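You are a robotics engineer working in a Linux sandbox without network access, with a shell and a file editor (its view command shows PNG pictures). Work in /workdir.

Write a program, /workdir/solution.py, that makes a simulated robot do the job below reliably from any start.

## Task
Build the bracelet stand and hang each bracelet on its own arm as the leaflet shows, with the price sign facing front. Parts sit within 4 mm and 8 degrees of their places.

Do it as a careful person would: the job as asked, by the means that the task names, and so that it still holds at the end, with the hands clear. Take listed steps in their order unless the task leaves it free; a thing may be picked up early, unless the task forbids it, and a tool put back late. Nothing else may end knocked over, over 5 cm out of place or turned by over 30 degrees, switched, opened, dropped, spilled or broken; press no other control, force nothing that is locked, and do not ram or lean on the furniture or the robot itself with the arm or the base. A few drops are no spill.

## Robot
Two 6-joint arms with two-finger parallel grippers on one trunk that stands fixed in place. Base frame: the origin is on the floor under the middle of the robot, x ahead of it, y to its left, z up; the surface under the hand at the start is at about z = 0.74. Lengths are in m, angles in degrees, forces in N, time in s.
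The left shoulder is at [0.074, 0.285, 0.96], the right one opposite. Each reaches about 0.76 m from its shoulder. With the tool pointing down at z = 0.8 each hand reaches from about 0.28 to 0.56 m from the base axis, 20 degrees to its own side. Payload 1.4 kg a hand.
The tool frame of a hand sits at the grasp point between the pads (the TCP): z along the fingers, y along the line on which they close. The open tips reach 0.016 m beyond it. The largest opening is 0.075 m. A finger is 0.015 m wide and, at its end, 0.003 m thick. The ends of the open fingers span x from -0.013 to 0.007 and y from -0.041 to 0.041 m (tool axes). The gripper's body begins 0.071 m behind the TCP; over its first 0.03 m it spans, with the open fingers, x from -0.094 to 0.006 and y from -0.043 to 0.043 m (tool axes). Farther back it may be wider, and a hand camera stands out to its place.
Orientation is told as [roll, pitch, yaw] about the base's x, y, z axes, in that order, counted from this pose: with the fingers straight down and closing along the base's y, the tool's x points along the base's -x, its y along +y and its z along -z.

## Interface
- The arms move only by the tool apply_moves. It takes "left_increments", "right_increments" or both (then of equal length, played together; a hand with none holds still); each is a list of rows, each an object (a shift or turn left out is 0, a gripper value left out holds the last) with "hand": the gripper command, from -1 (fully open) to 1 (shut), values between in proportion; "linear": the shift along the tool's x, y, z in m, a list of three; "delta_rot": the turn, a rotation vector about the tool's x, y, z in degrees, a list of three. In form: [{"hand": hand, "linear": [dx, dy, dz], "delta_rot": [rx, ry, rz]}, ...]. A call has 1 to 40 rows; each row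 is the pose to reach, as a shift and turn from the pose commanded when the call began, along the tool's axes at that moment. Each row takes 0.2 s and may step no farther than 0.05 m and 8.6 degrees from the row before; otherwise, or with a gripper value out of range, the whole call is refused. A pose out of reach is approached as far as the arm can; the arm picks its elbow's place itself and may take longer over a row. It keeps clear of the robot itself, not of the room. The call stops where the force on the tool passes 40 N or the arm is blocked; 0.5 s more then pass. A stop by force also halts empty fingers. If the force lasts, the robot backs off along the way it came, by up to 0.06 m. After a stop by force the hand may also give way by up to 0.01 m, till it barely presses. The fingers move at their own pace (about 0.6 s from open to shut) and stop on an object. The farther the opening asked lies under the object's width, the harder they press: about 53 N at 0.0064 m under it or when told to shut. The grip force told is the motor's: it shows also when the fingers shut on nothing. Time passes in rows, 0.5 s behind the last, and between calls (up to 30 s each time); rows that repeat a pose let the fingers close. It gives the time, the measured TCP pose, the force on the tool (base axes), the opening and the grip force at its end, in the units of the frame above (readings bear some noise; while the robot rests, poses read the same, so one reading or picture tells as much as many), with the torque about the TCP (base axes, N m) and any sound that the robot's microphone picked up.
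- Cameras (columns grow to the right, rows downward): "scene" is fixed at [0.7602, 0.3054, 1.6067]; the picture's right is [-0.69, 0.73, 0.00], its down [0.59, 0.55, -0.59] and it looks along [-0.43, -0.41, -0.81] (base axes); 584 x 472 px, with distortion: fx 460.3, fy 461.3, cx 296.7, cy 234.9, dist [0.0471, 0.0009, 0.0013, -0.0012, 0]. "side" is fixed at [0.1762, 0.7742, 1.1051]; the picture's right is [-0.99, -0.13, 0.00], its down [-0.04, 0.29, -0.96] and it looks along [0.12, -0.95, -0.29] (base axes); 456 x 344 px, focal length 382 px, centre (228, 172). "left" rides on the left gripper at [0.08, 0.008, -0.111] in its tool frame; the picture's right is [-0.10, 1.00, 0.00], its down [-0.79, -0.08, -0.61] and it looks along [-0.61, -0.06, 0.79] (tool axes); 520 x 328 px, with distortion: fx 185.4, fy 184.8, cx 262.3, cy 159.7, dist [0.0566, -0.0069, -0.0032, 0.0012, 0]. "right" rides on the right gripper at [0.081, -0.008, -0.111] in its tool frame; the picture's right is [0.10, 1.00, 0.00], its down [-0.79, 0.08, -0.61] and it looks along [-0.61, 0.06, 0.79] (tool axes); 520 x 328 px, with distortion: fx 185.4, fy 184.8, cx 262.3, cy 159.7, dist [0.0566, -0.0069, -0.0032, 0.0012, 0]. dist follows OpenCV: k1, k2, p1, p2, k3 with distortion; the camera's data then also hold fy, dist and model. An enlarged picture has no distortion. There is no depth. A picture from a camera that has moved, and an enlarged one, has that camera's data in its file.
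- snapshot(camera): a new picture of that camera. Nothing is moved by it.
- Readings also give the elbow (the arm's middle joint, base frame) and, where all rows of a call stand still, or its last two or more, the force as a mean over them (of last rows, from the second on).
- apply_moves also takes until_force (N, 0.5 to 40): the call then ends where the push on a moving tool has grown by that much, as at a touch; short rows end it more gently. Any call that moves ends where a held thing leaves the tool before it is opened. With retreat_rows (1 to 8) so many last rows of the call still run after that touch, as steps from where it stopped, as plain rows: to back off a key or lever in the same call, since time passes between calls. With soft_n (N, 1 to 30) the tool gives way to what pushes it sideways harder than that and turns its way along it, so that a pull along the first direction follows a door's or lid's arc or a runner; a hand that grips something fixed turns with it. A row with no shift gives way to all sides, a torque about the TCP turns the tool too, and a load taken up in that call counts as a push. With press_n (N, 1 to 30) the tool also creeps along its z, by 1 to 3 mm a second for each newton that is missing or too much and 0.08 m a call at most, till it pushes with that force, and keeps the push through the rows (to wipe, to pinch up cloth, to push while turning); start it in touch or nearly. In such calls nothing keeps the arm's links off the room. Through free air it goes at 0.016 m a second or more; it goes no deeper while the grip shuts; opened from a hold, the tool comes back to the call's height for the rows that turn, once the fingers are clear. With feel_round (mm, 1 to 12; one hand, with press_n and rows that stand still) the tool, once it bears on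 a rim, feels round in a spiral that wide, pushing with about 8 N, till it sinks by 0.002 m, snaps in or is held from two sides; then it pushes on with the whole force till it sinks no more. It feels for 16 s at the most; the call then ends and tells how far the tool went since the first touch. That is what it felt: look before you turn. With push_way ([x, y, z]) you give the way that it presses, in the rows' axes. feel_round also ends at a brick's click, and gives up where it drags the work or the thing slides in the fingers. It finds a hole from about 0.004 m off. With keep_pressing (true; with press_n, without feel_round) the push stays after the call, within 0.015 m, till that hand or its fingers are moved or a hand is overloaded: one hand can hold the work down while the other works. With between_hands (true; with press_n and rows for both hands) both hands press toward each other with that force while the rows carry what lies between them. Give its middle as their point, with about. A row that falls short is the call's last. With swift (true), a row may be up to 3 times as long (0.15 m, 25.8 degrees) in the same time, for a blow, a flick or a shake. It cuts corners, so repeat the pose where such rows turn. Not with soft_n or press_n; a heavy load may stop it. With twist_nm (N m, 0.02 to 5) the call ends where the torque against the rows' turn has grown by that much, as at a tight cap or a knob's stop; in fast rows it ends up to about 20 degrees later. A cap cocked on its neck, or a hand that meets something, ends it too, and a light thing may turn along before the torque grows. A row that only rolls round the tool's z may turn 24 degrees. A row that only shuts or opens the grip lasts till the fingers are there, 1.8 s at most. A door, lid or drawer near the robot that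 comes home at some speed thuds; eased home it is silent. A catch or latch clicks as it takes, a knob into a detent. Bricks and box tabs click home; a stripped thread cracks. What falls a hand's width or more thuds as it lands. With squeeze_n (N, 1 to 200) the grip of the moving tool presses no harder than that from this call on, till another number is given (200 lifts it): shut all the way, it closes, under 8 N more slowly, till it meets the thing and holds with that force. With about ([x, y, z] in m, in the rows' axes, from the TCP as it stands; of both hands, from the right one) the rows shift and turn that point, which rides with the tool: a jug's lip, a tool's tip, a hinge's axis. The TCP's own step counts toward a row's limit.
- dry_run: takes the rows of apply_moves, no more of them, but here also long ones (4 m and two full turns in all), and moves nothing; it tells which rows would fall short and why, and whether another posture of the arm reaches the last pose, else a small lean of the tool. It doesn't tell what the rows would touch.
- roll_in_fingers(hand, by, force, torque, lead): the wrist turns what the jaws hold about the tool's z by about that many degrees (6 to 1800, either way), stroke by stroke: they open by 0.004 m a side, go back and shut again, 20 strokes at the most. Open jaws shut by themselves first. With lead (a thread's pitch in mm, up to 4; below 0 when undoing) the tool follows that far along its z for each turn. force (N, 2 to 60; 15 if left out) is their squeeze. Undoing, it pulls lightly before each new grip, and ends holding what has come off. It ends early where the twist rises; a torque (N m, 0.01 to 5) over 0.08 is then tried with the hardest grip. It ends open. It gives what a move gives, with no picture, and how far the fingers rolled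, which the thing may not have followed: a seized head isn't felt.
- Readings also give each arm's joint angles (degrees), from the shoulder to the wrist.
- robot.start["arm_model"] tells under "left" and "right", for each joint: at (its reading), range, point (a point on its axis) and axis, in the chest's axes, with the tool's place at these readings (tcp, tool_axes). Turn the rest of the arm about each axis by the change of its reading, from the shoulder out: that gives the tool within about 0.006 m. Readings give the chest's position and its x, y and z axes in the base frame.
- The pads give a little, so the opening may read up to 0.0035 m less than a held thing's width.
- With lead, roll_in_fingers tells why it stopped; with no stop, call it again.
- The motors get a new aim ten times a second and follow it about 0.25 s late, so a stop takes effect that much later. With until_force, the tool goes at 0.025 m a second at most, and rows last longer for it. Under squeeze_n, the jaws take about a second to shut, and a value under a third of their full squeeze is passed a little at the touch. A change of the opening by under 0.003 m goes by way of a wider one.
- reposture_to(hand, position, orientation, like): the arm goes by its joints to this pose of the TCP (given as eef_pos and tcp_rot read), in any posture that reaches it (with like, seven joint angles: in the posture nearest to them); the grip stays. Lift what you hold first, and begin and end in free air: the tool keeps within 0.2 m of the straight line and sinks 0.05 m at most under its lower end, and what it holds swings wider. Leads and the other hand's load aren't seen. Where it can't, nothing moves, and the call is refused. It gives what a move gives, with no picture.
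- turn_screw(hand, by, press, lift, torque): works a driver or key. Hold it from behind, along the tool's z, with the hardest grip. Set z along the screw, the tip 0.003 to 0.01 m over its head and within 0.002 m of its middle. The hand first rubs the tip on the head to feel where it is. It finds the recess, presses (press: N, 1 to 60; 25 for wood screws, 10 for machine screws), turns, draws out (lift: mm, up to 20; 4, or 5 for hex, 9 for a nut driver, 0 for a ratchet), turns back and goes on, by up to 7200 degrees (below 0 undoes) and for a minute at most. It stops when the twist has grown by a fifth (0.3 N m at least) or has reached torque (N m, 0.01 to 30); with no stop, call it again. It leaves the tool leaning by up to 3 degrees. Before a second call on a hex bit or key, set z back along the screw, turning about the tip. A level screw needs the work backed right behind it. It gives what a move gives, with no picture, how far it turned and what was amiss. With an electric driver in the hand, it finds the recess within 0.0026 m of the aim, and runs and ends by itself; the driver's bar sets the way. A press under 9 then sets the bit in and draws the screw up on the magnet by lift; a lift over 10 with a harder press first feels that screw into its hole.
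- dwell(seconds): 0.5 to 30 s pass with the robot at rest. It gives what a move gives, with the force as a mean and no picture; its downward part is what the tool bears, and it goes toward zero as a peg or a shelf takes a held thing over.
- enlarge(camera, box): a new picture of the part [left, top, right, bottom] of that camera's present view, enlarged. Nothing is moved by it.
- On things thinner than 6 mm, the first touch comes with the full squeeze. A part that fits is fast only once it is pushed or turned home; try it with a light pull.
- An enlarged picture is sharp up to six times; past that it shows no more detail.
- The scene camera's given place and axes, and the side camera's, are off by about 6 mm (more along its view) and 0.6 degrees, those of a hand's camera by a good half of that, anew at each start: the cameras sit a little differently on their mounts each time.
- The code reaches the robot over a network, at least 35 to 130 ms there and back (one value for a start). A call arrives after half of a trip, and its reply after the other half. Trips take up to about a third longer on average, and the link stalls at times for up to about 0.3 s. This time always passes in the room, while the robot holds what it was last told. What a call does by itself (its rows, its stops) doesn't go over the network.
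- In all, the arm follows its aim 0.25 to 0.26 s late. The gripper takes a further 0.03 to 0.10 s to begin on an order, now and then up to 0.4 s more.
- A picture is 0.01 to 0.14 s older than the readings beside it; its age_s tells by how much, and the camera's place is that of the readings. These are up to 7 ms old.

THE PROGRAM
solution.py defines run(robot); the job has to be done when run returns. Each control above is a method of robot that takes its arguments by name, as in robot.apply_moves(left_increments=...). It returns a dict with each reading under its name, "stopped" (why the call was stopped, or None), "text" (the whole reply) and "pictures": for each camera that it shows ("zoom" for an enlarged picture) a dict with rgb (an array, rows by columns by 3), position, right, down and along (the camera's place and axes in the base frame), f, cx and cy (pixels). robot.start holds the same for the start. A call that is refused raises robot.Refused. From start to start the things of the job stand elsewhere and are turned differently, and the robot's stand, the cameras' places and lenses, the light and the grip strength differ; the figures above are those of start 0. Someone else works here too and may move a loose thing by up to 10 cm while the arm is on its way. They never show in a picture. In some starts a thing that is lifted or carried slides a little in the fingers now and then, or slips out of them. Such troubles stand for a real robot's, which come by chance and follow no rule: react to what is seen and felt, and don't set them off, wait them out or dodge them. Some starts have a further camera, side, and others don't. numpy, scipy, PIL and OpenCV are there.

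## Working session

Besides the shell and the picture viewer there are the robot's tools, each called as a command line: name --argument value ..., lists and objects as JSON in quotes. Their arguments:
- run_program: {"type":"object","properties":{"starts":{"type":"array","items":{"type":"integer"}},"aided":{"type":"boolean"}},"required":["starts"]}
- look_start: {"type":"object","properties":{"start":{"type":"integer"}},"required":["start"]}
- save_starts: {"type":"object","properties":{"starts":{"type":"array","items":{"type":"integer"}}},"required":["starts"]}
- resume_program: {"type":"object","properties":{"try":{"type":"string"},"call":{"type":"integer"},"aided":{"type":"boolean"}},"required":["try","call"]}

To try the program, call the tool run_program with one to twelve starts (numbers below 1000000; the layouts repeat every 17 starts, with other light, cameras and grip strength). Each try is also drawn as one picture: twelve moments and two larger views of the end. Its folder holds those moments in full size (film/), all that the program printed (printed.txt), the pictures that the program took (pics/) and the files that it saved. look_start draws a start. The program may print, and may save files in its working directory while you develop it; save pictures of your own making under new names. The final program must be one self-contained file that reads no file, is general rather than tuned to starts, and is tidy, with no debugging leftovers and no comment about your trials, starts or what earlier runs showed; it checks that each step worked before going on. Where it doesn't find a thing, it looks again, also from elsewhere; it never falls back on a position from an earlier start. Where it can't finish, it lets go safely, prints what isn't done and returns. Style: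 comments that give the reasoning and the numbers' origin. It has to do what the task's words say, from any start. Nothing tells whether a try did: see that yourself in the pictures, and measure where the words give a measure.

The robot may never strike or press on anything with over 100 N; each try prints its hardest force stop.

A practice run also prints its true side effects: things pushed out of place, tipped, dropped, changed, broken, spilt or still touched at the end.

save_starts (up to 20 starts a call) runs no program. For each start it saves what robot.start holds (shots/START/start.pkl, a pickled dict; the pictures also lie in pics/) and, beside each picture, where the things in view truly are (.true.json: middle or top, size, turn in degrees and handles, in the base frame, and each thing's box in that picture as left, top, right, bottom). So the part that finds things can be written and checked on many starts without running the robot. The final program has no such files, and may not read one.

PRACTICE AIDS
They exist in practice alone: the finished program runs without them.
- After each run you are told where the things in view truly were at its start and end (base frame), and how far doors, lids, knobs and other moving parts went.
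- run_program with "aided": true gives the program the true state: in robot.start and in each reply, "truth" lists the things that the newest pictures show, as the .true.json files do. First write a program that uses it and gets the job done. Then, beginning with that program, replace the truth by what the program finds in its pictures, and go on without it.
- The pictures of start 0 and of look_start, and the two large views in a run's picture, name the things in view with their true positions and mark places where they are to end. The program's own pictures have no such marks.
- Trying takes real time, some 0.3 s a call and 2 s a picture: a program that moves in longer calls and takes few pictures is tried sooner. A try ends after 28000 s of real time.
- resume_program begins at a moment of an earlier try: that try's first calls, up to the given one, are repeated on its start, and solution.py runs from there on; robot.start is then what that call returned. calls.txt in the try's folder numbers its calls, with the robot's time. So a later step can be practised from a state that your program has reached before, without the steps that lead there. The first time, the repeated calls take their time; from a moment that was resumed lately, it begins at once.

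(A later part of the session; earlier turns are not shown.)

run_program --starts '[36,39,40,42,43,48,49,50,52,62]' --aided true

```text
start 36: the program ran to its end; ended at 1503 s after 719 calls; force stops 0; side effects: none; picture: runs/033_start36/film.png
truly, at the start (base frame, m): stand base middle [0.311, -0.024, 0.753], turned -90.0 degrees; short post middle [0.347, -0.238, 0.785], turned -173.0 degrees; linen bracelet bar middle [0.398, 0.226, 0.756], turned -86.0 degrees; medium post middle [0.522, -0.231, 0.818], turned -93.0 degrees; linen bracelet bar middle [0.539, 0.028, 0.756], turned 93.0 degrees; tall post middle [0.514, -0.37, 0.846], turned -93.0 degrees; linen bracelet bar middle [0.471, 0.207, 0.756], turned 96.0 degrees; red stone bracelet middle [0.236, -0.369, 0.786], turned -78.0 degrees; orange stone bracelet middle [0.246, 0.222, 0.786], turned -89.0 degrees; green stone bracelet middle [0.245, 0.277, 0.786], turned -89.0 degrees; black stone bracelet middle [0.212, -0.261, 0.786], turned -78.0 degrees; blue stone bracelet middle [0.224, -0.315, 0.786], turned -78.0 degrees; pink stone bracelet middle [0.247, 0.165, 0.786], turned -89.0 degrees; bracelet price sign middle [0.452, -0.257, 0.779], turned -93.0 degrees; ring cone middle [0.596, -0.202, 0.776], turned 135.0 degrees; bracelet holder middle [0.246, 0.221, 0.754], turned -89.0 degrees
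truly, at the end (base frame, m): stand base middle [0.311, -0.024, 0.753], turned -90.0 degrees; short post middle [0.266, -0.024, 0.793], turned -90.0 degrees; linen bracelet bar middle [0.266, -0.024, 0.836], turned 90.0 degrees; medium post middle [0.341, -0.024, 0.82], turned -90.0 degrees; linen bracelet bar middle [0.416, -0.025, 0.946], turned 89.0 degrees; tall post middle [0.416, -0.025, 0.848], turned -91.0 degrees; linen bracelet bar middle [0.342, -0.024, 0.891], turned 90.0 degrees; red stone bracelet middle [0.266, 0.028, 0.824], turned -90.0 degrees; orange stone bracelet middle [0.266, -0.075, 0.824], turned -90.0 degrees; green stone bracelet middle [0.342, 0.029, 0.879], turned -89.0 degrees; black stone bracelet middle [0.341, -0.078, 0.879], turned -90.0 degrees; blue stone bracelet middle [0.417, 0.029, 0.934], turned -89.0 degrees; pink stone bracelet middle [0.415, -0.076, 0.934], turned -90.0 degrees; bracelet price sign middle [0.203, 0.021, 0.781], turned -90.0 degrees; ring cone middle [0.203, -0.078, 0.79], turned -148.0 degrees; bracelet holder middle [0.224, -0.316, 0.754], turned -78.0 degrees
truth: pin 0/0 blu 2/1 bla 2/0 gre 2/1 ora 1/0 red 1/0
tall:29 medium:44 short:39 bar:51 bar:33 bar:39 cone:54 sign:105 pink:30 blue:33 black:28 black:22 black:18 green:35 orange:34 red:39 | calls 718 cpu 79 real 1374

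start 39: the program ran to its end; ended at 1327 s after 569 calls; force stops 0; side effects: none; picture: runs/033_start39/film.png
truly, at the start (base frame, m): stand base middle [0.476, -0.159, 0.753], turned -83.0 degrees; short post middle [0.46, -0.317, 0.785], turned -179.0 degrees; linen bracelet bar middle [0.45, 0.086, 0.756], turned -97.0 degrees; medium post middle [0.59, -0.361, 0.818], turned -86.0 degrees; linen bracelet bar middle [0.534, 0.106, 0.756], turned -88.0 degrees; tall post middle [0.601, -0.501, 0.846], turned -86.0 degrees; linen bracelet bar middle [0.617, 0.105, 0.756], turned -89.0 degrees; red stone bracelet middle [0.353, -0.43, 0.786], turned -108.0 degrees; orange stone bracelet middle [0.336, 0.08, 0.786], turned -70.0 degrees; green stone bracelet middle [0.317, 0.132, 0.786], turned -70.0 degrees; black stone bracelet middle [0.386, -0.326, 0.786], turned -108.0 degrees; blue stone bracelet middle [0.37, -0.378, 0.786], turned -108.0 degrees; pink stone bracelet middle [0.356, 0.026, 0.786], turned -70.0 degrees; bracelet price sign middle [0.525, -0.396, 0.779], turned -86.0 degrees; ring cone middle [0.635, -0.418, 0.776], turned 85.0 degrees; bracelet holder middle [0.369, -0.379, 0.754], turned -108.0 degrees
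truly, at the end (base frame, m): stand base middle [0.476, -0.159, 0.753], turned -83.0 degrees; short post middle [0.432, -0.164, 0.793], turned -173.0 degrees; linen bracelet bar middle [0.432, -0.164, 0.836], turned -83.0 degrees; medium post middle [0.506, -0.155, 0.82], turned -83.0 degrees; linen bracelet bar middle [0.506, -0.155, 0.891], turned -83.0 degrees; tall post middle [0.58, -0.146, 0.848], turned -83.0 degrees; linen bracelet bar middle [0.58, -0.146, 0.946], turned -83.0 degrees; red stone bracelet middle [0.426, -0.114, 0.824], turned -83.0 degrees; orange stone bracelet middle [0.438, -0.215, 0.824], turned -83.0 degrees; green stone bracelet middle [0.5, -0.103, 0.879], turned -82.0 degrees; black stone bracelet middle [0.512, -0.205, 0.879], turned -83.0 degrees; blue stone bracelet middle [0.574, -0.094, 0.934], turned -83.0 degrees; pink stone bracelet middle [0.587, -0.198, 0.934], turned -83.0 degrees; bracelet price sign middle [0.364, -0.127, 0.781], turned -83.0 degrees; ring cone middle [0.376, -0.227, 0.79], turned 52.0 degrees; bracelet holder middle [0.369, -0.379, 0.754], turned -108.0 degrees
truth: pin 1/0 blu 1/0 bla 2/0 gre 2/1 ora 2/0 red 2/0
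tall:55 medium:31 short:34 bar:51 bar:42 bar:42 cone:39 sign:45 pink:27 blue:25 black:24 green:25 orange:29 red:26 | calls 568 cpu 65 real 1188

start 40: the program ran to its end; ended at 1949 s after 818 calls; force stops 0; side effects: none; picture: runs/033_start40/film.png
truly, at the start (base frame, m): stand base middle [0.317, -0.002, 0.753], turned -89.0 degrees; short post middle [0.324, -0.321, 0.785], turned -62.0 degrees; linen bracelet bar middle [0.56, 0.147, 0.756], turned 92.0 degrees; medium post middle [0.628, -0.18, 0.818], turned -112.0 degrees; linen bracelet bar middle [0.353, 0.204, 0.756], turned -82.0 degrees; tall post middle [0.574, -0.309, 0.846], turned -112.0 degrees; linen bracelet bar middle [0.503, 0.147, 0.756], turned -91.0 degrees; red stone bracelet middle [0.216, -0.279, 0.786], turned -101.0 degrees; orange stone bracelet middle [0.24, 0.239, 0.786], turned -90.0 degrees; green stone bracelet middle [0.24, 0.294, 0.786], turned -90.0 degrees; black stone bracelet middle [0.237, -0.171, 0.786], turned -101.0 degrees; blue stone bracelet middle [0.226, -0.225, 0.786], turned -101.0 degrees; pink stone bracelet middle [0.241, 0.181, 0.786], turned -90.0 degrees; bracelet price sign middle [0.553, -0.181, 0.779], turned -112.0 degrees; ring cone middle [0.551, -0.098, 0.776], turned -109.0 degrees; bracelet holder middle [0.24, 0.238, 0.754], turned -90.0 degrees
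truly, at the end (base frame, m): stand base middle [0.317, -0.002, 0.753], turned -89.0 degrees; short post middle [0.272, -0.002, 0.793], turned 91.0 degrees; linen bracelet bar middle [0.422, 0.0, 0.946], turned 91.0 degrees; medium post middle [0.347, -0.001, 0.82], turned 0.0 degrees; linen bracelet bar middle [0.271, -0.002, 0.836], turned -89.0 degrees; tall post middle [0.422, 0.0, 0.848], turned -89.0 degrees; linen bracelet bar middle [0.347, -0.001, 0.891], turned -90.0 degrees; red stone bracelet middle [0.271, 0.049, 0.824], turned -90.0 degrees; orange stone bracelet middle [0.272, -0.053, 0.824], turned -89.0 degrees; green stone bracelet middle [0.347, 0.052, 0.879], turned -90.0 degrees; black stone bracelet middle [0.347, -0.052, 0.879], turned -90.0 degrees; blue stone bracelet middle [0.421, 0.053, 0.934], turned -88.0 degrees; pink stone bracelet middle [0.423, -0.052, 0.934], turned -89.0 degrees; bracelet price sign middle [0.208, 0.041, 0.781], turned -90.0 degrees; ring cone middle [0.21, -0.058, 0.79], turned -151.0 degrees; bracelet holder middle [0.24, 0.238, 0.754], turned -90.0 degrees
truth: pin 1/0 blu 2/1 bla 1/-1 gre 2/-1 ora 2/0 red 1/-1
[c55 p8 the tall post is not in its place] tall:35 medium:33 short:31 bar:44 bar:36 [c265 p84 left arm: stopped in row 17 (left hand): the held thing left the tool; the commanded pose is now the measured one] [c265 p84 the bar has not been found] [c300 p89 the bar is not in its place] bar:28 cone:76 sign:123 pink:32 blue:33 black:27 green:42 orange:34 red:47 | calls 817 cpu 96 real 1792

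start 42: the program ran to its end; ended at 1275 s after 568 calls; force stops 0; side effects: none; picture: runs/033_start42/film.png
truly, at the start (base frame, m): stand base middle [0.466, -0.098, 0.753], turned -88.0 degrees; short post middle [0.725, -0.495, 0.785], turned 77.0 degrees; linen bracelet bar middle [0.452, 0.151, 0.756], turned -96.0 degrees; medium post middle [0.536, -0.337, 0.818], turned -79.0 degrees; linen bracelet bar middle [0.529, 0.113, 0.756], turned -80.0 degrees; tall post middle [0.562, -0.475, 0.846], turned -79.0 degrees; linen bracelet bar middle [0.606, 0.168, 0.756], turned 85.0 degrees; red stone bracelet middle [0.361, -0.369, 0.786], turned -96.0 degrees; orange stone bracelet middle [0.352, 0.177, 0.786], turned -91.0 degrees; green stone bracelet middle [0.352, 0.232, 0.786], turned -91.0 degrees; black stone bracelet middle [0.374, -0.26, 0.786], turned -96.0 degrees; blue stone bracelet middle [0.367, -0.315, 0.786], turned -96.0 degrees; pink stone bracelet middle [0.351, 0.12, 0.786], turned -91.0 degrees; bracelet price sign middle [0.475, -0.379, 0.779], turned -79.0 degrees; ring cone middle [0.652, -0.372, 0.776], turned -80.0 degrees; bracelet holder middle [0.367, -0.316, 0.754], turned -96.0 degrees
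truly, at the end (base frame, m): stand base middle [0.466, -0.098, 0.753], turned -88.0 degrees; short post middle [0.421, -0.099, 0.793], turned 92.0 degrees; linen bracelet bar middle [0.421, -0.099, 0.836], turned -88.0 degrees; medium post middle [0.495, -0.097, 0.82], turned -88.0 degrees; linen bracelet bar middle [0.495, -0.097, 0.891], turned -88.0 degrees; tall post middle [0.571, -0.095, 0.848], turned -89.0 degrees; linen bracelet bar middle [0.571, -0.095, 0.946], turned -88.0 degrees; red stone bracelet middle [0.419, -0.048, 0.824], turned -87.0 degrees; orange stone bracelet middle [0.422, -0.151, 0.824], turned -88.0 degrees; green stone bracelet middle [0.494, -0.043, 0.879], turned -87.0 degrees; black stone bracelet middle [0.497, -0.149, 0.879], turned -88.0 degrees; blue stone bracelet middle [0.569, -0.043, 0.934], turned -88.0 degrees; pink stone bracelet middle [0.572, -0.147, 0.934], turned -89.0 degrees; bracelet price sign middle [0.356, -0.057, 0.781], turned -88.0 degrees; ring cone middle [0.359, -0.156, 0.79], turned -99.0 degrees; bracelet holder middle [0.367, -0.316, 0.754], turned -96.0 degrees
truth: pin 1/-1 blu 1/0 bla 0/0 gre 2/1 ora 1/0 red 1/1
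tall:47 medium:33 short:29 bar:48 bar:40 bar:47 cone:44 sign:39 pink:28 blue:25 black:24 green:26 orange:29 red:28 | calls 567 cpu 62 real 1154

start 43: the program ran to its end; ended at 1624 s after 654 calls; force stops 0; side effects: none; picture: runs/033_start43/film.png
truly, at the start (base frame, m): stand base middle [0.388, -0.011, 0.753], turned -79.0 degrees; short post middle [0.426, -0.277, 0.785], turned 124.0 degrees; linen bracelet bar middle [0.426, 0.267, 0.756], turned -93.0 degrees; medium post middle [0.604, -0.211, 0.818], turned -108.0 degrees; linen bracelet bar middle [0.497, 0.272, 0.756], turned -101.0 degrees; tall post middle [0.561, -0.345, 0.846], turned -108.0 degrees; linen bracelet bar middle [0.591, 0.128, 0.756], turned 79.0 degrees; red stone bracelet middle [0.307, -0.32, 0.786], turned -69.0 degrees; orange stone bracelet middle [0.331, 0.228, 0.786], turned -96.0 degrees; green stone bracelet middle [0.337, 0.282, 0.786], turned -96.0 degrees; black stone bracelet middle [0.267, -0.217, 0.786], turned -69.0 degrees; blue stone bracelet middle [0.287, -0.268, 0.786], turned -69.0 degrees; pink stone bracelet middle [0.325, 0.17, 0.786], turned -96.0 degrees; bracelet price sign middle [0.531, -0.219, 0.779], turned -108.0 degrees; ring cone middle [0.394, -0.374, 0.776], turned -26.0 degrees; bracelet holder middle [0.331, 0.226, 0.754], turned -96.0 degrees
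truly, at the end (base frame, m): stand base middle [0.388, -0.011, 0.753], turned -79.0 degrees; short post middle [0.344, -0.019, 0.793], turned -169.0 degrees; linen bracelet bar middle [0.344, -0.019, 0.836], turned 101.0 degrees; medium post middle [0.418, -0.005, 0.82], turned -79.0 degrees; linen bracelet bar middle [0.418, -0.005, 0.891], turned 101.0 degrees; tall post middle [0.491, 0.01, 0.848], turned -79.0 degrees; linen bracelet bar middle [0.491, 0.01, 0.946], turned 101.0 degrees; red stone bracelet middle [0.334, 0.033, 0.824], turned -78.0 degrees; orange stone bracelet middle [0.354, -0.07, 0.824], turned -79.0 degrees; green stone bracelet middle [0.408, 0.049, 0.879], turned -79.0 degrees; black stone bracelet middle [0.427, -0.055, 0.879], turned -79.0 degrees; blue stone bracelet middle [0.481, 0.062, 0.934], turned -78.0 degrees; pink stone bracelet middle [0.502, -0.043, 0.934], turned -80.0 degrees; bracelet price sign middle [0.274, 0.012, 0.781], turned -79.0 degrees; ring cone middle [0.293, -0.085, 0.79], turned 15.0 degrees; bracelet holder middle [0.288, -0.27, 0.754], turned -69.0 degrees
truth: pin 2/-1 blu 2/1 bla 2/0 gre 4/0 ora 1/0 red 2/1
tall:69 medium:34 short:34 bar:42 bar:31 bar:31 cone:29 sign:96 pink:31 blue:38 black:35 green:38 orange:29 red:34 | calls 653 cpu 71 real 1531

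start 48: the program ran to its end; ended at 1380 s after 578 calls; force stops 0; side effects: none; picture: runs/033_start48/film.png
truly, at the start (base frame, m): stand base middle [0.428, 0.013, 0.753], turned -91.0 degrees; short post middle [0.289, -0.167, 0.785], turned 82.0 degrees; linen bracelet bar middle [0.479, 0.239, 0.756], turned -76.0 degrees; medium post middle [0.699, -0.146, 0.818], turned -91.0 degrees; linen bracelet bar middle [0.587, 0.237, 0.756], turned 105.0 degrees; tall post middle [0.697, -0.286, 0.846], turned -91.0 degrees; linen bracelet bar middle [0.521, 0.391, 0.756], turned -170.0 degrees; red stone bracelet middle [0.379, -0.33, 0.786], turned -106.0 degrees; orange stone bracelet middle [0.356, 0.222, 0.786], turned -111.0 degrees; green stone bracelet middle [0.375, 0.273, 0.786], turned -111.0 degrees; black stone bracelet middle [0.41, -0.225, 0.786], turned -106.0 degrees; blue stone bracelet middle [0.394, -0.278, 0.786], turned -106.0 degrees; pink stone bracelet middle [0.335, 0.168, 0.786], turned -111.0 degrees; bracelet price sign middle [0.63, -0.175, 0.779], turned -91.0 degrees; ring cone middle [0.464, -0.152, 0.776], turned -134.0 degrees; bracelet holder middle [0.355, 0.221, 0.754], turned -111.0 degrees
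truly, at the end (base frame, m): stand base middle [0.428, 0.013, 0.753], turned -91.0 degrees; short post middle [0.383, 0.014, 0.793], turned 179.0 degrees; linen bracelet bar middle [0.383, 0.014, 0.836], turned 89.0 degrees; medium post middle [0.458, 0.012, 0.82], turned -91.0 degrees; linen bracelet bar middle [0.533, 0.01, 0.946], turned 89.0 degrees; tall post middle [0.533, 0.01, 0.848], turned -91.0 degrees; linen bracelet bar middle [0.458, 0.012, 0.891], turned 89.0 degrees; red stone bracelet middle [0.384, 0.066, 0.824], turned -91.0 degrees; orange stone bracelet middle [0.382, -0.037, 0.824], turned -91.0 degrees; green stone bracelet middle [0.459, 0.066, 0.879], turned -90.0 degrees; black stone bracelet middle [0.458, -0.04, 0.879], turned -91.0 degrees; blue stone bracelet middle [0.534, 0.063, 0.934], turned -90.0 degrees; pink stone bracelet middle [0.532, -0.042, 0.934], turned -91.0 degrees; bracelet price sign middle [0.322, 0.06, 0.781], turned -92.0 degrees; ring cone middle [0.319, -0.04, 0.79], turned -115.0 degrees; bracelet holder middle [0.393, -0.279, 0.754], turned -105.0 degrees
truth: pin 2/0 blu 1/1 bla 2/0 gre 2/1 ora 1/0 red 1/0
tall:37 medium:30 short:36 bar:53 bar:33 bar:32 cone:33 [c298 p96 right arm: pose out of reach] [c298 p96 the sign has no grasp that brings it to its place] sign:37 pink:26 blue:27 black:24 green:27 orange:29 red:27 | calls 577 cpu 68 real 1170

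start 49: the program ran to its end; ended at 1536 s after 640 calls; force stops 0; side effects: none; picture: runs/033_start49/film.png
truly, at the start (base frame, m): stand base middle [0.333, 0.029, 0.753], turned -87.0 degrees; short post middle [0.295, -0.398, 0.785], turned 15.0 degrees; linen bracelet bar middle [0.381, 0.245, 0.756], turned -70.0 degrees; medium post middle [0.468, -0.158, 0.818], turned -84.0 degrees; linen bracelet bar middle [0.545, 0.038, 0.756], turned 93.0 degrees; tall post middle [0.483, -0.297, 0.846], turned -84.0 degrees; linen bracelet bar middle [0.287, 0.379, 0.756], turned -170.0 degrees; red stone bracelet middle [0.257, -0.273, 0.786], turned -116.0 degrees; orange stone bracelet middle [0.275, 0.236, 0.786], turned -90.0 degrees; green stone bracelet middle [0.275, 0.291, 0.786], turned -90.0 degrees; black stone bracelet middle [0.305, -0.174, 0.786], turned -116.0 degrees; blue stone bracelet middle [0.281, -0.224, 0.786], turned -116.0 degrees; pink stone bracelet middle [0.275, 0.179, 0.786], turned -90.0 degrees; bracelet price sign middle [0.403, -0.195, 0.779], turned -84.0 degrees; ring cone middle [0.559, -0.321, 0.776], turned 145.0 degrees; bracelet holder middle [0.28, -0.225, 0.754], turned -116.0 degrees
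truly, at the end (base frame, m): stand base middle [0.333, 0.029, 0.753], turned -87.0 degrees; short post middle [0.288, 0.026, 0.793], turned -178.0 degrees; linen bracelet bar middle [0.363, 0.031, 0.891], turned -87.0 degrees; medium post middle [0.363, 0.03, 0.82], turned -87.0 degrees; linen bracelet bar middle [0.438, 0.035, 0.946], turned 93.0 degrees; tall post middle [0.438, 0.035, 0.848], turned -87.0 degrees; linen bracelet bar middle [0.288, 0.026, 0.836], turned 92.0 degrees; red stone bracelet middle [0.286, 0.079, 0.824], turned -89.0 degrees; orange stone bracelet middle [0.29, -0.027, 0.824], turned -89.0 degrees; green stone bracelet middle [0.36, 0.084, 0.879], turned -86.0 degrees; black stone bracelet middle [0.366, -0.022, 0.879], turned -87.0 degrees; blue stone bracelet middle [0.435, 0.086, 0.934], turned -87.0 degrees; pink stone bracelet middle [0.44, -0.016, 0.934], turned -82.0 degrees; bracelet price sign middle [0.223, 0.067, 0.781], turned -87.0 degrees; ring cone middle [0.228, -0.032, 0.79], turned 145.0 degrees; bracelet holder middle [0.275, 0.235, 0.754], turned -90.0 degrees
truth: pin 2/5 blu 1/0 bla 1/0 gre 2/1 ora 2/-2 red 2/-2
tall:40 medium:34 short:32 bar:34 bar:33 bar:77 cone:51 sign:40 pink:33 pink:22 blue:25 black:32 green:29 orange:33 red:31 | calls 639 cpu 85 real 1407

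start 50: the program ran to its end; ended at 1316 s after 556 calls; force stops 0; side effects: none; picture: runs/033_start50/film.png
truly, at the start (base frame, m): stand base middle [0.533, -0.117, 0.753], turned -94.0 degrees; short post middle [0.34, -0.203, 0.785], turned -34.0 degrees; linen bracelet bar middle [0.5, 0.184, 0.756], turned -90.0 degrees; medium post middle [0.623, -0.303, 0.818], turned -70.0 degrees; linen bracelet bar middle [0.569, 0.15, 0.756], turned -84.0 degrees; tall post middle [0.671, -0.435, 0.846], turned -70.0 degrees; linen bracelet bar middle [0.641, 0.103, 0.756], turned -89.0 degrees; red stone bracelet middle [0.451, -0.386, 0.786], turned -74.0 degrees; orange stone bracelet middle [0.384, 0.116, 0.786], turned -108.0 degrees; green stone bracelet middle [0.401, 0.168, 0.786], turned -108.0 degrees; black stone bracelet middle [0.42, -0.281, 0.786], turned -74.0 degrees; blue stone bracelet middle [0.436, -0.334, 0.786], turned -74.0 degrees; pink stone bracelet middle [0.367, 0.061, 0.786], turned -108.0 degrees; bracelet price sign middle [0.569, -0.355, 0.779], turned -70.0 degrees; ring cone middle [0.336, -0.435, 0.776], turned 98.0 degrees; bracelet holder middle [0.436, -0.335, 0.754], turned -74.0 degrees
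truly, at the end (base frame, m): stand base middle [0.533, -0.117, 0.753], turned -94.0 degrees; short post middle [0.488, -0.114, 0.793], turned -4.0 degrees; linen bracelet bar middle [0.488, -0.114, 0.836], turned -94.0 degrees; medium post middle [0.563, -0.119, 0.82], turned -94.0 degrees; linen bracelet bar middle [0.563, -0.119, 0.891], turned -94.0 degrees; tall post middle [0.637, -0.124, 0.848], turned -93.0 degrees; linen bracelet bar middle [0.637, -0.124, 0.946], turned 87.0 degrees; red stone bracelet middle [0.491, -0.061, 0.824], turned -93.0 degrees; orange stone bracelet middle [0.484, -0.166, 0.824], turned -93.0 degrees; green stone bracelet middle [0.566, -0.064, 0.879], turned -93.0 degrees; black stone bracelet middle [0.559, -0.17, 0.879], turned -94.0 degrees; blue stone bracelet middle [0.64, -0.07, 0.934], turned -93.0 degrees; pink stone bracelet middle [0.634, -0.178, 0.934], turned 86.0 degrees; bracelet price sign middle [0.426, -0.069, 0.791], turned -94.0 degrees; ring cone middle [0.421, -0.164, 0.79], turned 79.0 degrees; bracelet holder middle [0.436, -0.335, 0.754], turned -74.0 degrees
truth: BAD sign [ 4.6 -1.1 10. ] 0 pin 2/0 blu 2/1 bla 1/0 gre 3/1 ora 1/1 red 1/1
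tall:48 medium:30 short:36 bar:56 bar:46 bar:32 cone:34 sign:34 pink:26 blue:25 black:25 green:30 orange:29 red:27 | calls 555 cpu 66 real 1253

start 52: the program ran to its end; ended at 1768 s after 692 calls; force stops 0; side effects: none; picture: runs/033_start52/film.png
truly, at the start (base frame, m): stand base middle [0.476, 0.041, 0.753], turned 87.0 degrees; short post middle [0.292, -0.088, 0.785], turned 7.0 degrees; linen bracelet bar middle [0.464, 0.258, 0.756], turned -93.0 degrees; medium post middle [0.602, -0.174, 0.818], turned -75.0 degrees; linen bracelet bar middle [0.527, 0.256, 0.756], turned 93.0 degrees; tall post middle [0.638, -0.309, 0.846], turned -75.0 degrees; linen bracelet bar middle [0.606, 0.28, 0.756], turned -75.0 degrees; red stone bracelet middle [0.439, -0.23, 0.786], turned -78.0 degrees; orange stone bracelet middle [0.372, 0.323, 0.786], turned -77.0 degrees; green stone bracelet middle [0.359, 0.377, 0.786], turned -77.0 degrees; black stone bracelet middle [0.417, -0.122, 0.786], turned -78.0 degrees; blue stone bracelet middle [0.428, -0.176, 0.786], turned -78.0 degrees; pink stone bracelet middle [0.385, 0.267, 0.786], turned -77.0 degrees; bracelet price sign middle [0.544, -0.22, 0.779], turned -75.0 degrees; ring cone middle [0.28, -0.269, 0.776], turned 105.0 degrees; bracelet holder middle [0.372, 0.322, 0.754], turned -77.0 degrees
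truly, at the end (base frame, m): stand base middle [0.476, 0.041, 0.753], turned 87.0 degrees; short post middle [0.521, 0.038, 0.793], turned 86.0 degrees; linen bracelet bar middle [0.371, 0.048, 0.946], turned -93.0 degrees; medium post middle [0.446, 0.043, 0.82], turned -94.0 degrees; linen bracelet bar middle [0.446, 0.043, 0.891], turned 86.0 degrees; tall post middle [0.371, 0.048, 0.848], turned -3.0 degrees; linen bracelet bar middle [0.521, 0.038, 0.836], turned -95.0 degrees; red stone bracelet middle [0.516, -0.016, 0.824], turned -96.0 degrees; orange stone bracelet middle [0.525, 0.089, 0.824], turned -86.0 degrees; green stone bracelet middle [0.442, -0.009, 0.879], turned -94.0 degrees; black stone bracelet middle [0.449, 0.095, 0.879], turned -90.0 degrees; blue stone bracelet middle [0.368, -0.005, 0.934], turned -93.0 degrees; pink stone bracelet middle [0.374, 0.099, 0.934], turned -93.0 degrees; bracelet price sign middle [0.581, -0.011, 0.781], turned 86.0 degrees; ring cone middle [0.587, 0.089, 0.79], turned 180.0 degrees; bracelet holder middle [0.372, 0.323, 0.754], turned -77.0 degrees
truth: pin 1/0 blu 2/0 bla 1/3 gre 2/-1 ora 2/7 red 4/-3!
short:38 medium:40 tall:39 bar:50 bar:28 bar:42 cone:42 sign:63 pink:28 blue:26 orange:42 red:39 black:28 green:32 orange:18 orange:18 | calls 691 cpu 137 real 1607

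start 62: the program ran to its end; ended at 1580 s after 669 calls; force stops 0; side effects: none; picture: runs/033_start62/film.png
truly, at the start (base frame, m): stand base middle [0.467, -0.113, 0.753], turned 82.0 degrees; short post middle [0.477, -0.401, 0.785], turned -10.0 degrees; linen bracelet bar middle [0.339, 0.211, 0.756], turned -89.0 degrees; medium post middle [0.613, -0.311, 0.818], turned -73.0 degrees; linen bracelet bar middle [0.539, 0.147, 0.756], turned -93.0 degrees; tall post middle [0.654, -0.445, 0.846], turned -73.0 degrees; linen bracelet bar middle [0.623, 0.129, 0.756], turned 94.0 degrees; red stone bracelet middle [0.346, -0.413, 0.786], turned -91.0 degrees; orange stone bracelet middle [0.448, 0.187, 0.786], turned -94.0 degrees; green stone bracelet middle [0.452, 0.242, 0.786], turned -94.0 degrees; black stone bracelet middle [0.349, -0.303, 0.786], turned -91.0 degrees; blue stone bracelet middle [0.348, -0.358, 0.786], turned -91.0 degrees; pink stone bracelet middle [0.443, 0.129, 0.786], turned -94.0 degrees; bracelet price sign middle [0.556, -0.359, 0.779], turned -73.0 degrees; ring cone middle [0.443, -0.28, 0.776], turned 98.0 degrees; bracelet holder middle [0.348, -0.359, 0.754], turned -91.0 degrees
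truly, at the end (base frame, m): stand base middle [0.467, -0.113, 0.753], turned 82.0 degrees; short post middle [0.511, -0.119, 0.793], turned -8.0 degrees; linen bracelet bar middle [0.363, -0.098, 0.946], turned -98.0 degrees; medium post middle [0.437, -0.109, 0.82], turned -98.0 degrees; linen bracelet bar middle [0.437, -0.109, 0.891], turned -98.0 degrees; tall post middle [0.363, -0.098, 0.848], turned -98.0 degrees; linen bracelet bar middle [0.511, -0.12, 0.836], turned 82.0 degrees; red stone bracelet middle [0.504, -0.171, 0.824], turned -98.0 degrees; orange stone bracelet middle [0.519, -0.067, 0.824], turned -98.0 degrees; green stone bracelet middle [0.429, -0.162, 0.879], turned -97.0 degrees; black stone bracelet middle [0.444, -0.057, 0.879], turned -105.0 degrees; blue stone bracelet middle [0.355, -0.149, 0.934], turned -98.0 degrees; pink stone bracelet middle [0.37, -0.047, 0.934], turned -98.0 degrees; bracelet price sign middle [0.567, -0.173, 0.781], turned 82.0 degrees; ring cone middle [0.581, -0.073, 0.79], turned 73.0 degrees; bracelet holder middle [0.348, -0.359, 0.754], turned -91.0 degrees
truth: pin 1/0 blu 2/0 bla 2/-7 gre 3/1 ora 1/0 red 1/0
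short:27 medium:28 tall:37 bar:37 bar:33 bar:31 [c245 p83 right arm: pose out of reach] cone:46 sign:87 pink:25 blue:26 orange:26 red:59 black:25 black:20 black:17 green:48 | calls 668 cpu 128 real 1588
```

```bash
cd /workdir; ls runs | tail -15; wc -l src/*; cat runs/033_start50/printed.txt | cut -c1-220 | tail -80
```

```text
031_start44
031_start45
031_start46
031_start47
032_start41
033_start36
033_start39
033_start40
033_start42
033_start43
033_start48
033_start49
033_start50
033_start52
033_start62
   226 src/a_geometry.py
   334 src/b_shapes.py
   495 src/c_world.py
   168 src/d_finding.py
   289 src/e_moving.py
   152 src/f_looking.py
   241 src/g_planning.py
   342 src/h_skills.py
   269 src/i_job.py
  2516 total
truth: BAD sign [ 4.6 -1.1 10. ] 0 pin 2/0 blu 2/1 bla 1/0 gre 3/1 ora 1/1 red 1/1
tall:48 medium:30 short:36 bar:56 bar:46 bar:32 cone:34 sign:34 pink:26 blue:25 black:25 green:30 orange:29 red:27 | calls 555 cpu 66 real 1253
```

```bash
cd /workdir; cat src/i_job.py
```

```text
# -------------------------------------------------------------------------------------------- the job

# Views that between them cover the table, for the left hand: x, y, z, yaw, tilt. They differ widely in
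# posture, which lets the filter tell the joints' errors from the things' places.
SURVEY = [(0.30, 0.40, 1.02, 10, 8), (0.40, 0.30, 1.03, 0, 20), (0.30, 0.30, 1.01, -90, 0),
          (0.30, 0.08, 1.0, -90, 0), (0.30, 0.12, 1.02, -25, 8), (0.27, 0.25, 1.01, -40, -3)]


# Large and tall things are sought first; what they account for is no evidence for the rest.
THINGS = ["base", "rack", "tall post", "medium post", *FIXTURES, "bar 1", "bar 2", "bar 3", *BRACELETS, "sign",
          "short post", "cone"]


class Job:
    def __init__(self, robot):
        self.world = World(robot)
        self.hands = self.world.arms
        self.things = {name: Body(self.world, name.rstrip(" 123")) for name in THINGS}
        self.slots = {self.things[colour]: Body(self.world, "slot") for colour in BRACELETS}
        # The parts that have been handled, with the goals where they may be found.
        self.handled, self.touch_ups = {}, Counter()
        self.known, self.surveyed, self.roomy = {}, False, False

    def prepare(self):
        """Ties each hand's camera to its fingers and clears the view."""
        world = self.world
        for hand in self.hands:
            x, y, _ = hand.pose[:3, 3]
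            hand.drive(hand.between(hand.angles, hand.reach(tool(x - 0.02, y, 1.02, 0, 6)), 0.02)[1:], grip=FULL_OPEN)
            view = picture(world, hand.name, cube(hand.pose, (0.01, 0.05, 0.018)))
            match = Match(view, [Fingertip(hand, 1), Fingertip(hand, -1)], 6, 0.8)
            if match.score > 0.55:
                match.commit()
            world.remove(view)
            hand.park()

    def keep_view(self, hand, points=None):
        view = picture(self.world, hand.name, points)
        view.attach(None)
        return view

    def survey(self):
        """Pictures of the whole table from the free hands, each time from somewhat different places."""
        views = []
        for hand in self.hands:
            hand.park()
        for hand in (hand for hand in self.hands if not hand.held):
            hand.grip(0.004)
            for x, y, z, yaw, tilt in SURVEY + self.surveyed * RANDOM.normal(0, [0.01, 0.02, 0, 8, 3], (len(SURVEY), 5)):
                # A view that the stand is in the way of is raised.
                poses = tool(x, y * hand.side, z + np.array([0, 0.03, 0.06]), yaw * hand.side, tilt)
                q = inverse(hand.side, poses)
                for pose in poses[(headroom(q) > 0) & (hand.room(np.nan_to_num(q), hand.obstacles()) > 0.025)][:1]:
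                    with suppress(Trouble):
                        hand.travel(pose)
                        views.append(self.keep_view(hand))
            hand.park()
        return views

    def stands(self, body, views):
        """Whether nothing in the views speaks against where a body is thought to be."""
        if body.lost:
            return False
        # A post that bears a bar is hard to see, but cannot have moved without it.
        if body.kind in FIXTURES or body.parent in self.hands or body.kind in POSTS and body.bears:
            return True
        before = self.world.snapshot()
        if confirm(body, views, unseen=1) > 0.7:
            return True
        self.world.restore(before)
        return False

    def guesses(self, body, views, trust):
        """Where a body may be; its present place gets a bonus of trust."""
        evidence, goal = Evidence(views, WORK_AREA, body), self.handled.get(body)
        if body.parent in self.hands:
            n = 300
            slid = at(RANDOM.normal(0, 0.015, n), 0, RANDOM.normal(0, 0.015, n)) @ ry(RANDOM.normal(0, 30, n))
            guesses = [(evidence.score(body.shape, body.parent.pose @ T), T, in_hand(T, [0.004, 0.001, 0.004], [2, 6, 2]),
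                        body.parent) for T in slid @ body.local]
            guesses = sorted(guesses, key=lambda g: -g[0])[:8]
        else:
            guesses = guesses_for(body, evidence, self.surveyed)
            for guess in goal.guesses()[::-1] if goal else ():
                guesses.insert(0, (evidence.score(body.shape, goal.parent.pose @ guess[0]) + 0.2, *guess))
        if not body.lost:
            guesses.insert(0, (evidence.score(body.shape, body.pose) + trust, body.local, body.give / 4, body.parent))
        return guesses

    def seek(self, body, views, trust):
        """Puts a body where the views make it likeliest; tells whether they bear that out well."""
        before, give = self.known[body]
        support = best_guess(body, views, self.guesses(body, views, trust), *((12, 10) if body.kind == "base" else (4, 3)))
        stayed = gap(before, body.pose)[0] < 0.008 and not body.lost
        if stayed:
            body.give = give
        T = body.pose
        if body in self.slots and abs(T[2, 3] - TABLE - body.shape.rests[0, 2, 3]) < 0.005:
            # A bracelet that stands upright is in a slot of a holder.
            self.slots[body].local = at(T[0, 3], T[1, 3], TABLE) @ rz(np.degrees(np.arctan2(-T[0, 1], T[1, 1])))
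        print("   seek", body.kind, "%.2f" % support, body.pose[:3, 3] * 1e3, stayed)
        return support > (0.55 if stayed else 0.73)

    def look_closer(self, body, views, trust):
        """Takes a hand to the likeliest places of a body in turn, till one is borne out."""
        visited = []
        while len(visited) < 4 and len(views) < 30:
            poses = [pose if parent is None else parent.pose @ pose for _, pose, _, parent in self.guesses(body, views, 0)]
            poses = [body.pose] * (not body.lost) + poses
            poses = [pose for pose in poses if all(gap(pose, place)[0] > 0.05 for place in visited)] + poses
            if not poses:
                return
            visited.append(poses[0])
            spots = apply(poses[0], [p for _, p in body.shape.spots])
            for hand in sorted((h for h in self.hands if not h.held), key=lambda h: -h.side * spots[0, 1]):
                hand.other.park()
                if go_and_see(hand, spots, body, floor=TABLE + 0.1):
                    views.append(self.keep_view(hand))
                    fit(views[-1], [], neighbours(self.world, spots.mean(0), body))
                    if self.seek(body, views, trust):
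                        return
                    break

    def take_stock(self, suspect=None):
        """Finds all things, or those again that are no longer where they were."""
        world, doubtful = self.world, []
        for view in list(world.views):
            world.remove(view)
        views = self.survey()
        self.known = {body: (body.pose, body.give) for body in self.things.values()}
        for name, body in self.things.items():
            if bar_through(body):
                # A hand may have brushed it, which only a close look tells.
                doubtful.append((body, views, 0))
            elif body is suspect or not self.stands(body, views):
                # Small things have look-alikes in the clutter, so it takes more to believe that they have moved.
                trust = 0.4 if body is not suspect and body.shape.draw else 0.1
                if not self.seek(body, views, trust) and name not in FIXTURES:
                    doubtful.append((body, views, trust))
            if name == "medium post" and not self.surveyed:
                # The large things, now known, tie the fixed camera to the hands.
                views.append(picture(world, "scene"))
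                match = Match(views[-1], [b for b in world.bodies if not b.lost] or [body], 8)
                if match.score > 0.6:
                    match.commit()
        for doubt in doubtful:
            self.look_closer(*doubt)
        for view in views:
            world.remove(view)
        self.surveyed = True

    def steps(self):
        """The leaflet's steps as (part, goal); within a step the place farthest from the robot comes first."""
        things, base = self.things, self.things["base"]
        posts = sorted(POSTS, key=lambda name: -(base.pose @ at(y=POSTS[name][1]))[0, 3])
        # The bars are alike. The farthest suits the farthest post, as the hand must lean for both.
        bars = sorted((things[f"bar {k}"] for k in "123"), key=lambda bar: (bar.parent not in self.hands, -bar.pose[0, 3]))
        mounted = {bar.parent.kind: bar for bar in bars if isinstance(bar.parent, Body)}
        loose = [bar for bar in bars if bar not in mounted.values()]
        bars = {name: mounted.get(name) or loose.pop(0) for name in posts}
        rings = sorted(BRACELETS, key=lambda c: (BRACELETS[c][0] != "tall post", posts.index(BRACELETS[c][0])))
        return ([(things[name], Joint(base, at(0, POSTS[name][1], BASE_TOP - TENON), TENON, 0.0015)) for name in posts]
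                + [(bars[name], Joint(things[name], at(z=POSTS[name][0] - TENON + BAR_HALF), TENON, 0.0015, at(z=-BAR_HALF)))
                   for name in posts]
                + [(things["cone"], Joint(base, at(*CONE_HOLE, BASE_TOP - 0.012), 0.012, 0.001)),
                   (things["sign"], Joint(base, at(*SIGN_SLOT, BASE_TOP - SIGN_DEPTH), SIGN_DEPTH, 0.0005))]
                # A bracelet that has come to hang askew is set right, twice at the most.
                + [(things[c], Peg(bars[BRACELETS[c][0]], BRACELETS[c][1], self.touch_ups[things[c]] < 2)) for c in rings])

    def undone(self):
        return [(part, goal) for part, goal in self.steps() if not goal.holds(part)]

    def hardship(self, shift):
        """What placing the cone and the sign, at the very front, would cost were the stand shifted so."""
        world, base = self.world, self.things["base"]
        before, total = world.snapshot(), 0
        base.local = at(*shift) @ base.local
        for part, goal in self.undone():
            if part.kind in ("cone", "sign"):
                site, grasps, obstacles = goal.site(part), part.shape.grasps(3000), scenery(part)
                total += min((h.cost for hand in self.hands for h in best_holds(hand, [site], *grasps, obstacles)), default=20)
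            goal.take(part)
        world.restore(before)
        return total

    def make_room(self):
        """Shifts the stand where it stands too near the robot or too far; it must stay within 5 cm."""
        base, now = self.things["base"], self.hardship([0, 0, 0])
        print("   hardship", now)
        if now > 7:
            rim = apply(base.pose, line(at(y=-0.13), at(y=0.13), 0.02)[:, None, :3, 3] + [(x, 0, 0.013) for x in (-0.1, 0, 0.1)])
            others = [(b.shape, b.pose) for b in self.world.bodies if b.root is not base]
            shifts = [s for s in apply(rz(around(90)), [(0.04, 0, 0)])[:, 0] if clearance(rim + s, 0, others).min() > 0.003]
            costs = [self.hardship(shift) for shift in shifts]
            print("   hardship", shifts, costs)
            if costs and min(costs) < now - 3:
                drag(self.things["medium post"], shifts[np.argmin(costs)])
        self.roomy = True

    def deliver(self, part, goal):
        if part.lost or goal.parent.lost:
            raise Missing(part if part.lost else goal.parent, "has not been found")
        self.touch_ups[part] += bool(bar_through(part))
        for hand in self.hands:
            if hand.held not in (None, part):
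                set_down(hand)
        for _ in range(6):
            holds = plan(part, goal)
            if part.parent not in self.hands:
                pick(holds[0], part)
                self.handled[part] = goal
            elif len(holds) > 1:
                take_over(holds[1], part)
            else:
                return (plug if isinstance(goal, Joint) else hang)(holds[0], part, goal)
        raise Trouble(f"the {part.kind} finds no hold that suits its place")

    def recover(self, trouble, failures):
        """Brings the hands and the knowledge of the scene back into order."""
        for hand in self.hands:
            back_off(hand)
        if isinstance(trouble, Missing) or failures > 1:
            self.take_stock(getattr(trouble, "body", None))
        # A hold that has failed three times is given up for a new one.
        for hand in self.hands:
            if hand.held and failures % 3 == 0:
                set_down(hand)

    def work(self):
        """Goes through the steps till a last survey finds them all done, or till eight tries in a row fail."""
        trouble, failures = None, 0
        for _ in range(50):
            try:
                if trouble:
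                    self.recover(trouble, failures)
                if not self.surveyed:
                    self.prepare()
                if not (self.surveyed and self.undone()):
                    self.take_stock()
                if not self.undone():
                    return
                if not self.roomy and self.undone()[0][0].kind not in POSTS:
                    self.make_room()
                self.deliver(*self.undone()[0])
                trouble, failures = None, 0
            except Trouble as error:
                print("Trying again:", error)
                trouble, failures = error, failures + 1
                if failures == 8:
                    return

    def leave(self):
        """Puts down what is still held and takes the hands clear, with three tries for each."""
        for hand in self.hands * 3:
            with suppress(Trouble):
                back_off(hand)
                if hand.held:
                    set_down(hand)
                hand.park()


def run(robot):
    job = Job(robot)
    job.work()
    job.leave()
    undone = [part.kind + " bracelet" * (part.kind in BRACELETS) for part, _ in job.undone()]
    print("Not in place: " + ", ".join(undone) if undone else "The stand is built and the bracelets hang on it.")
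```

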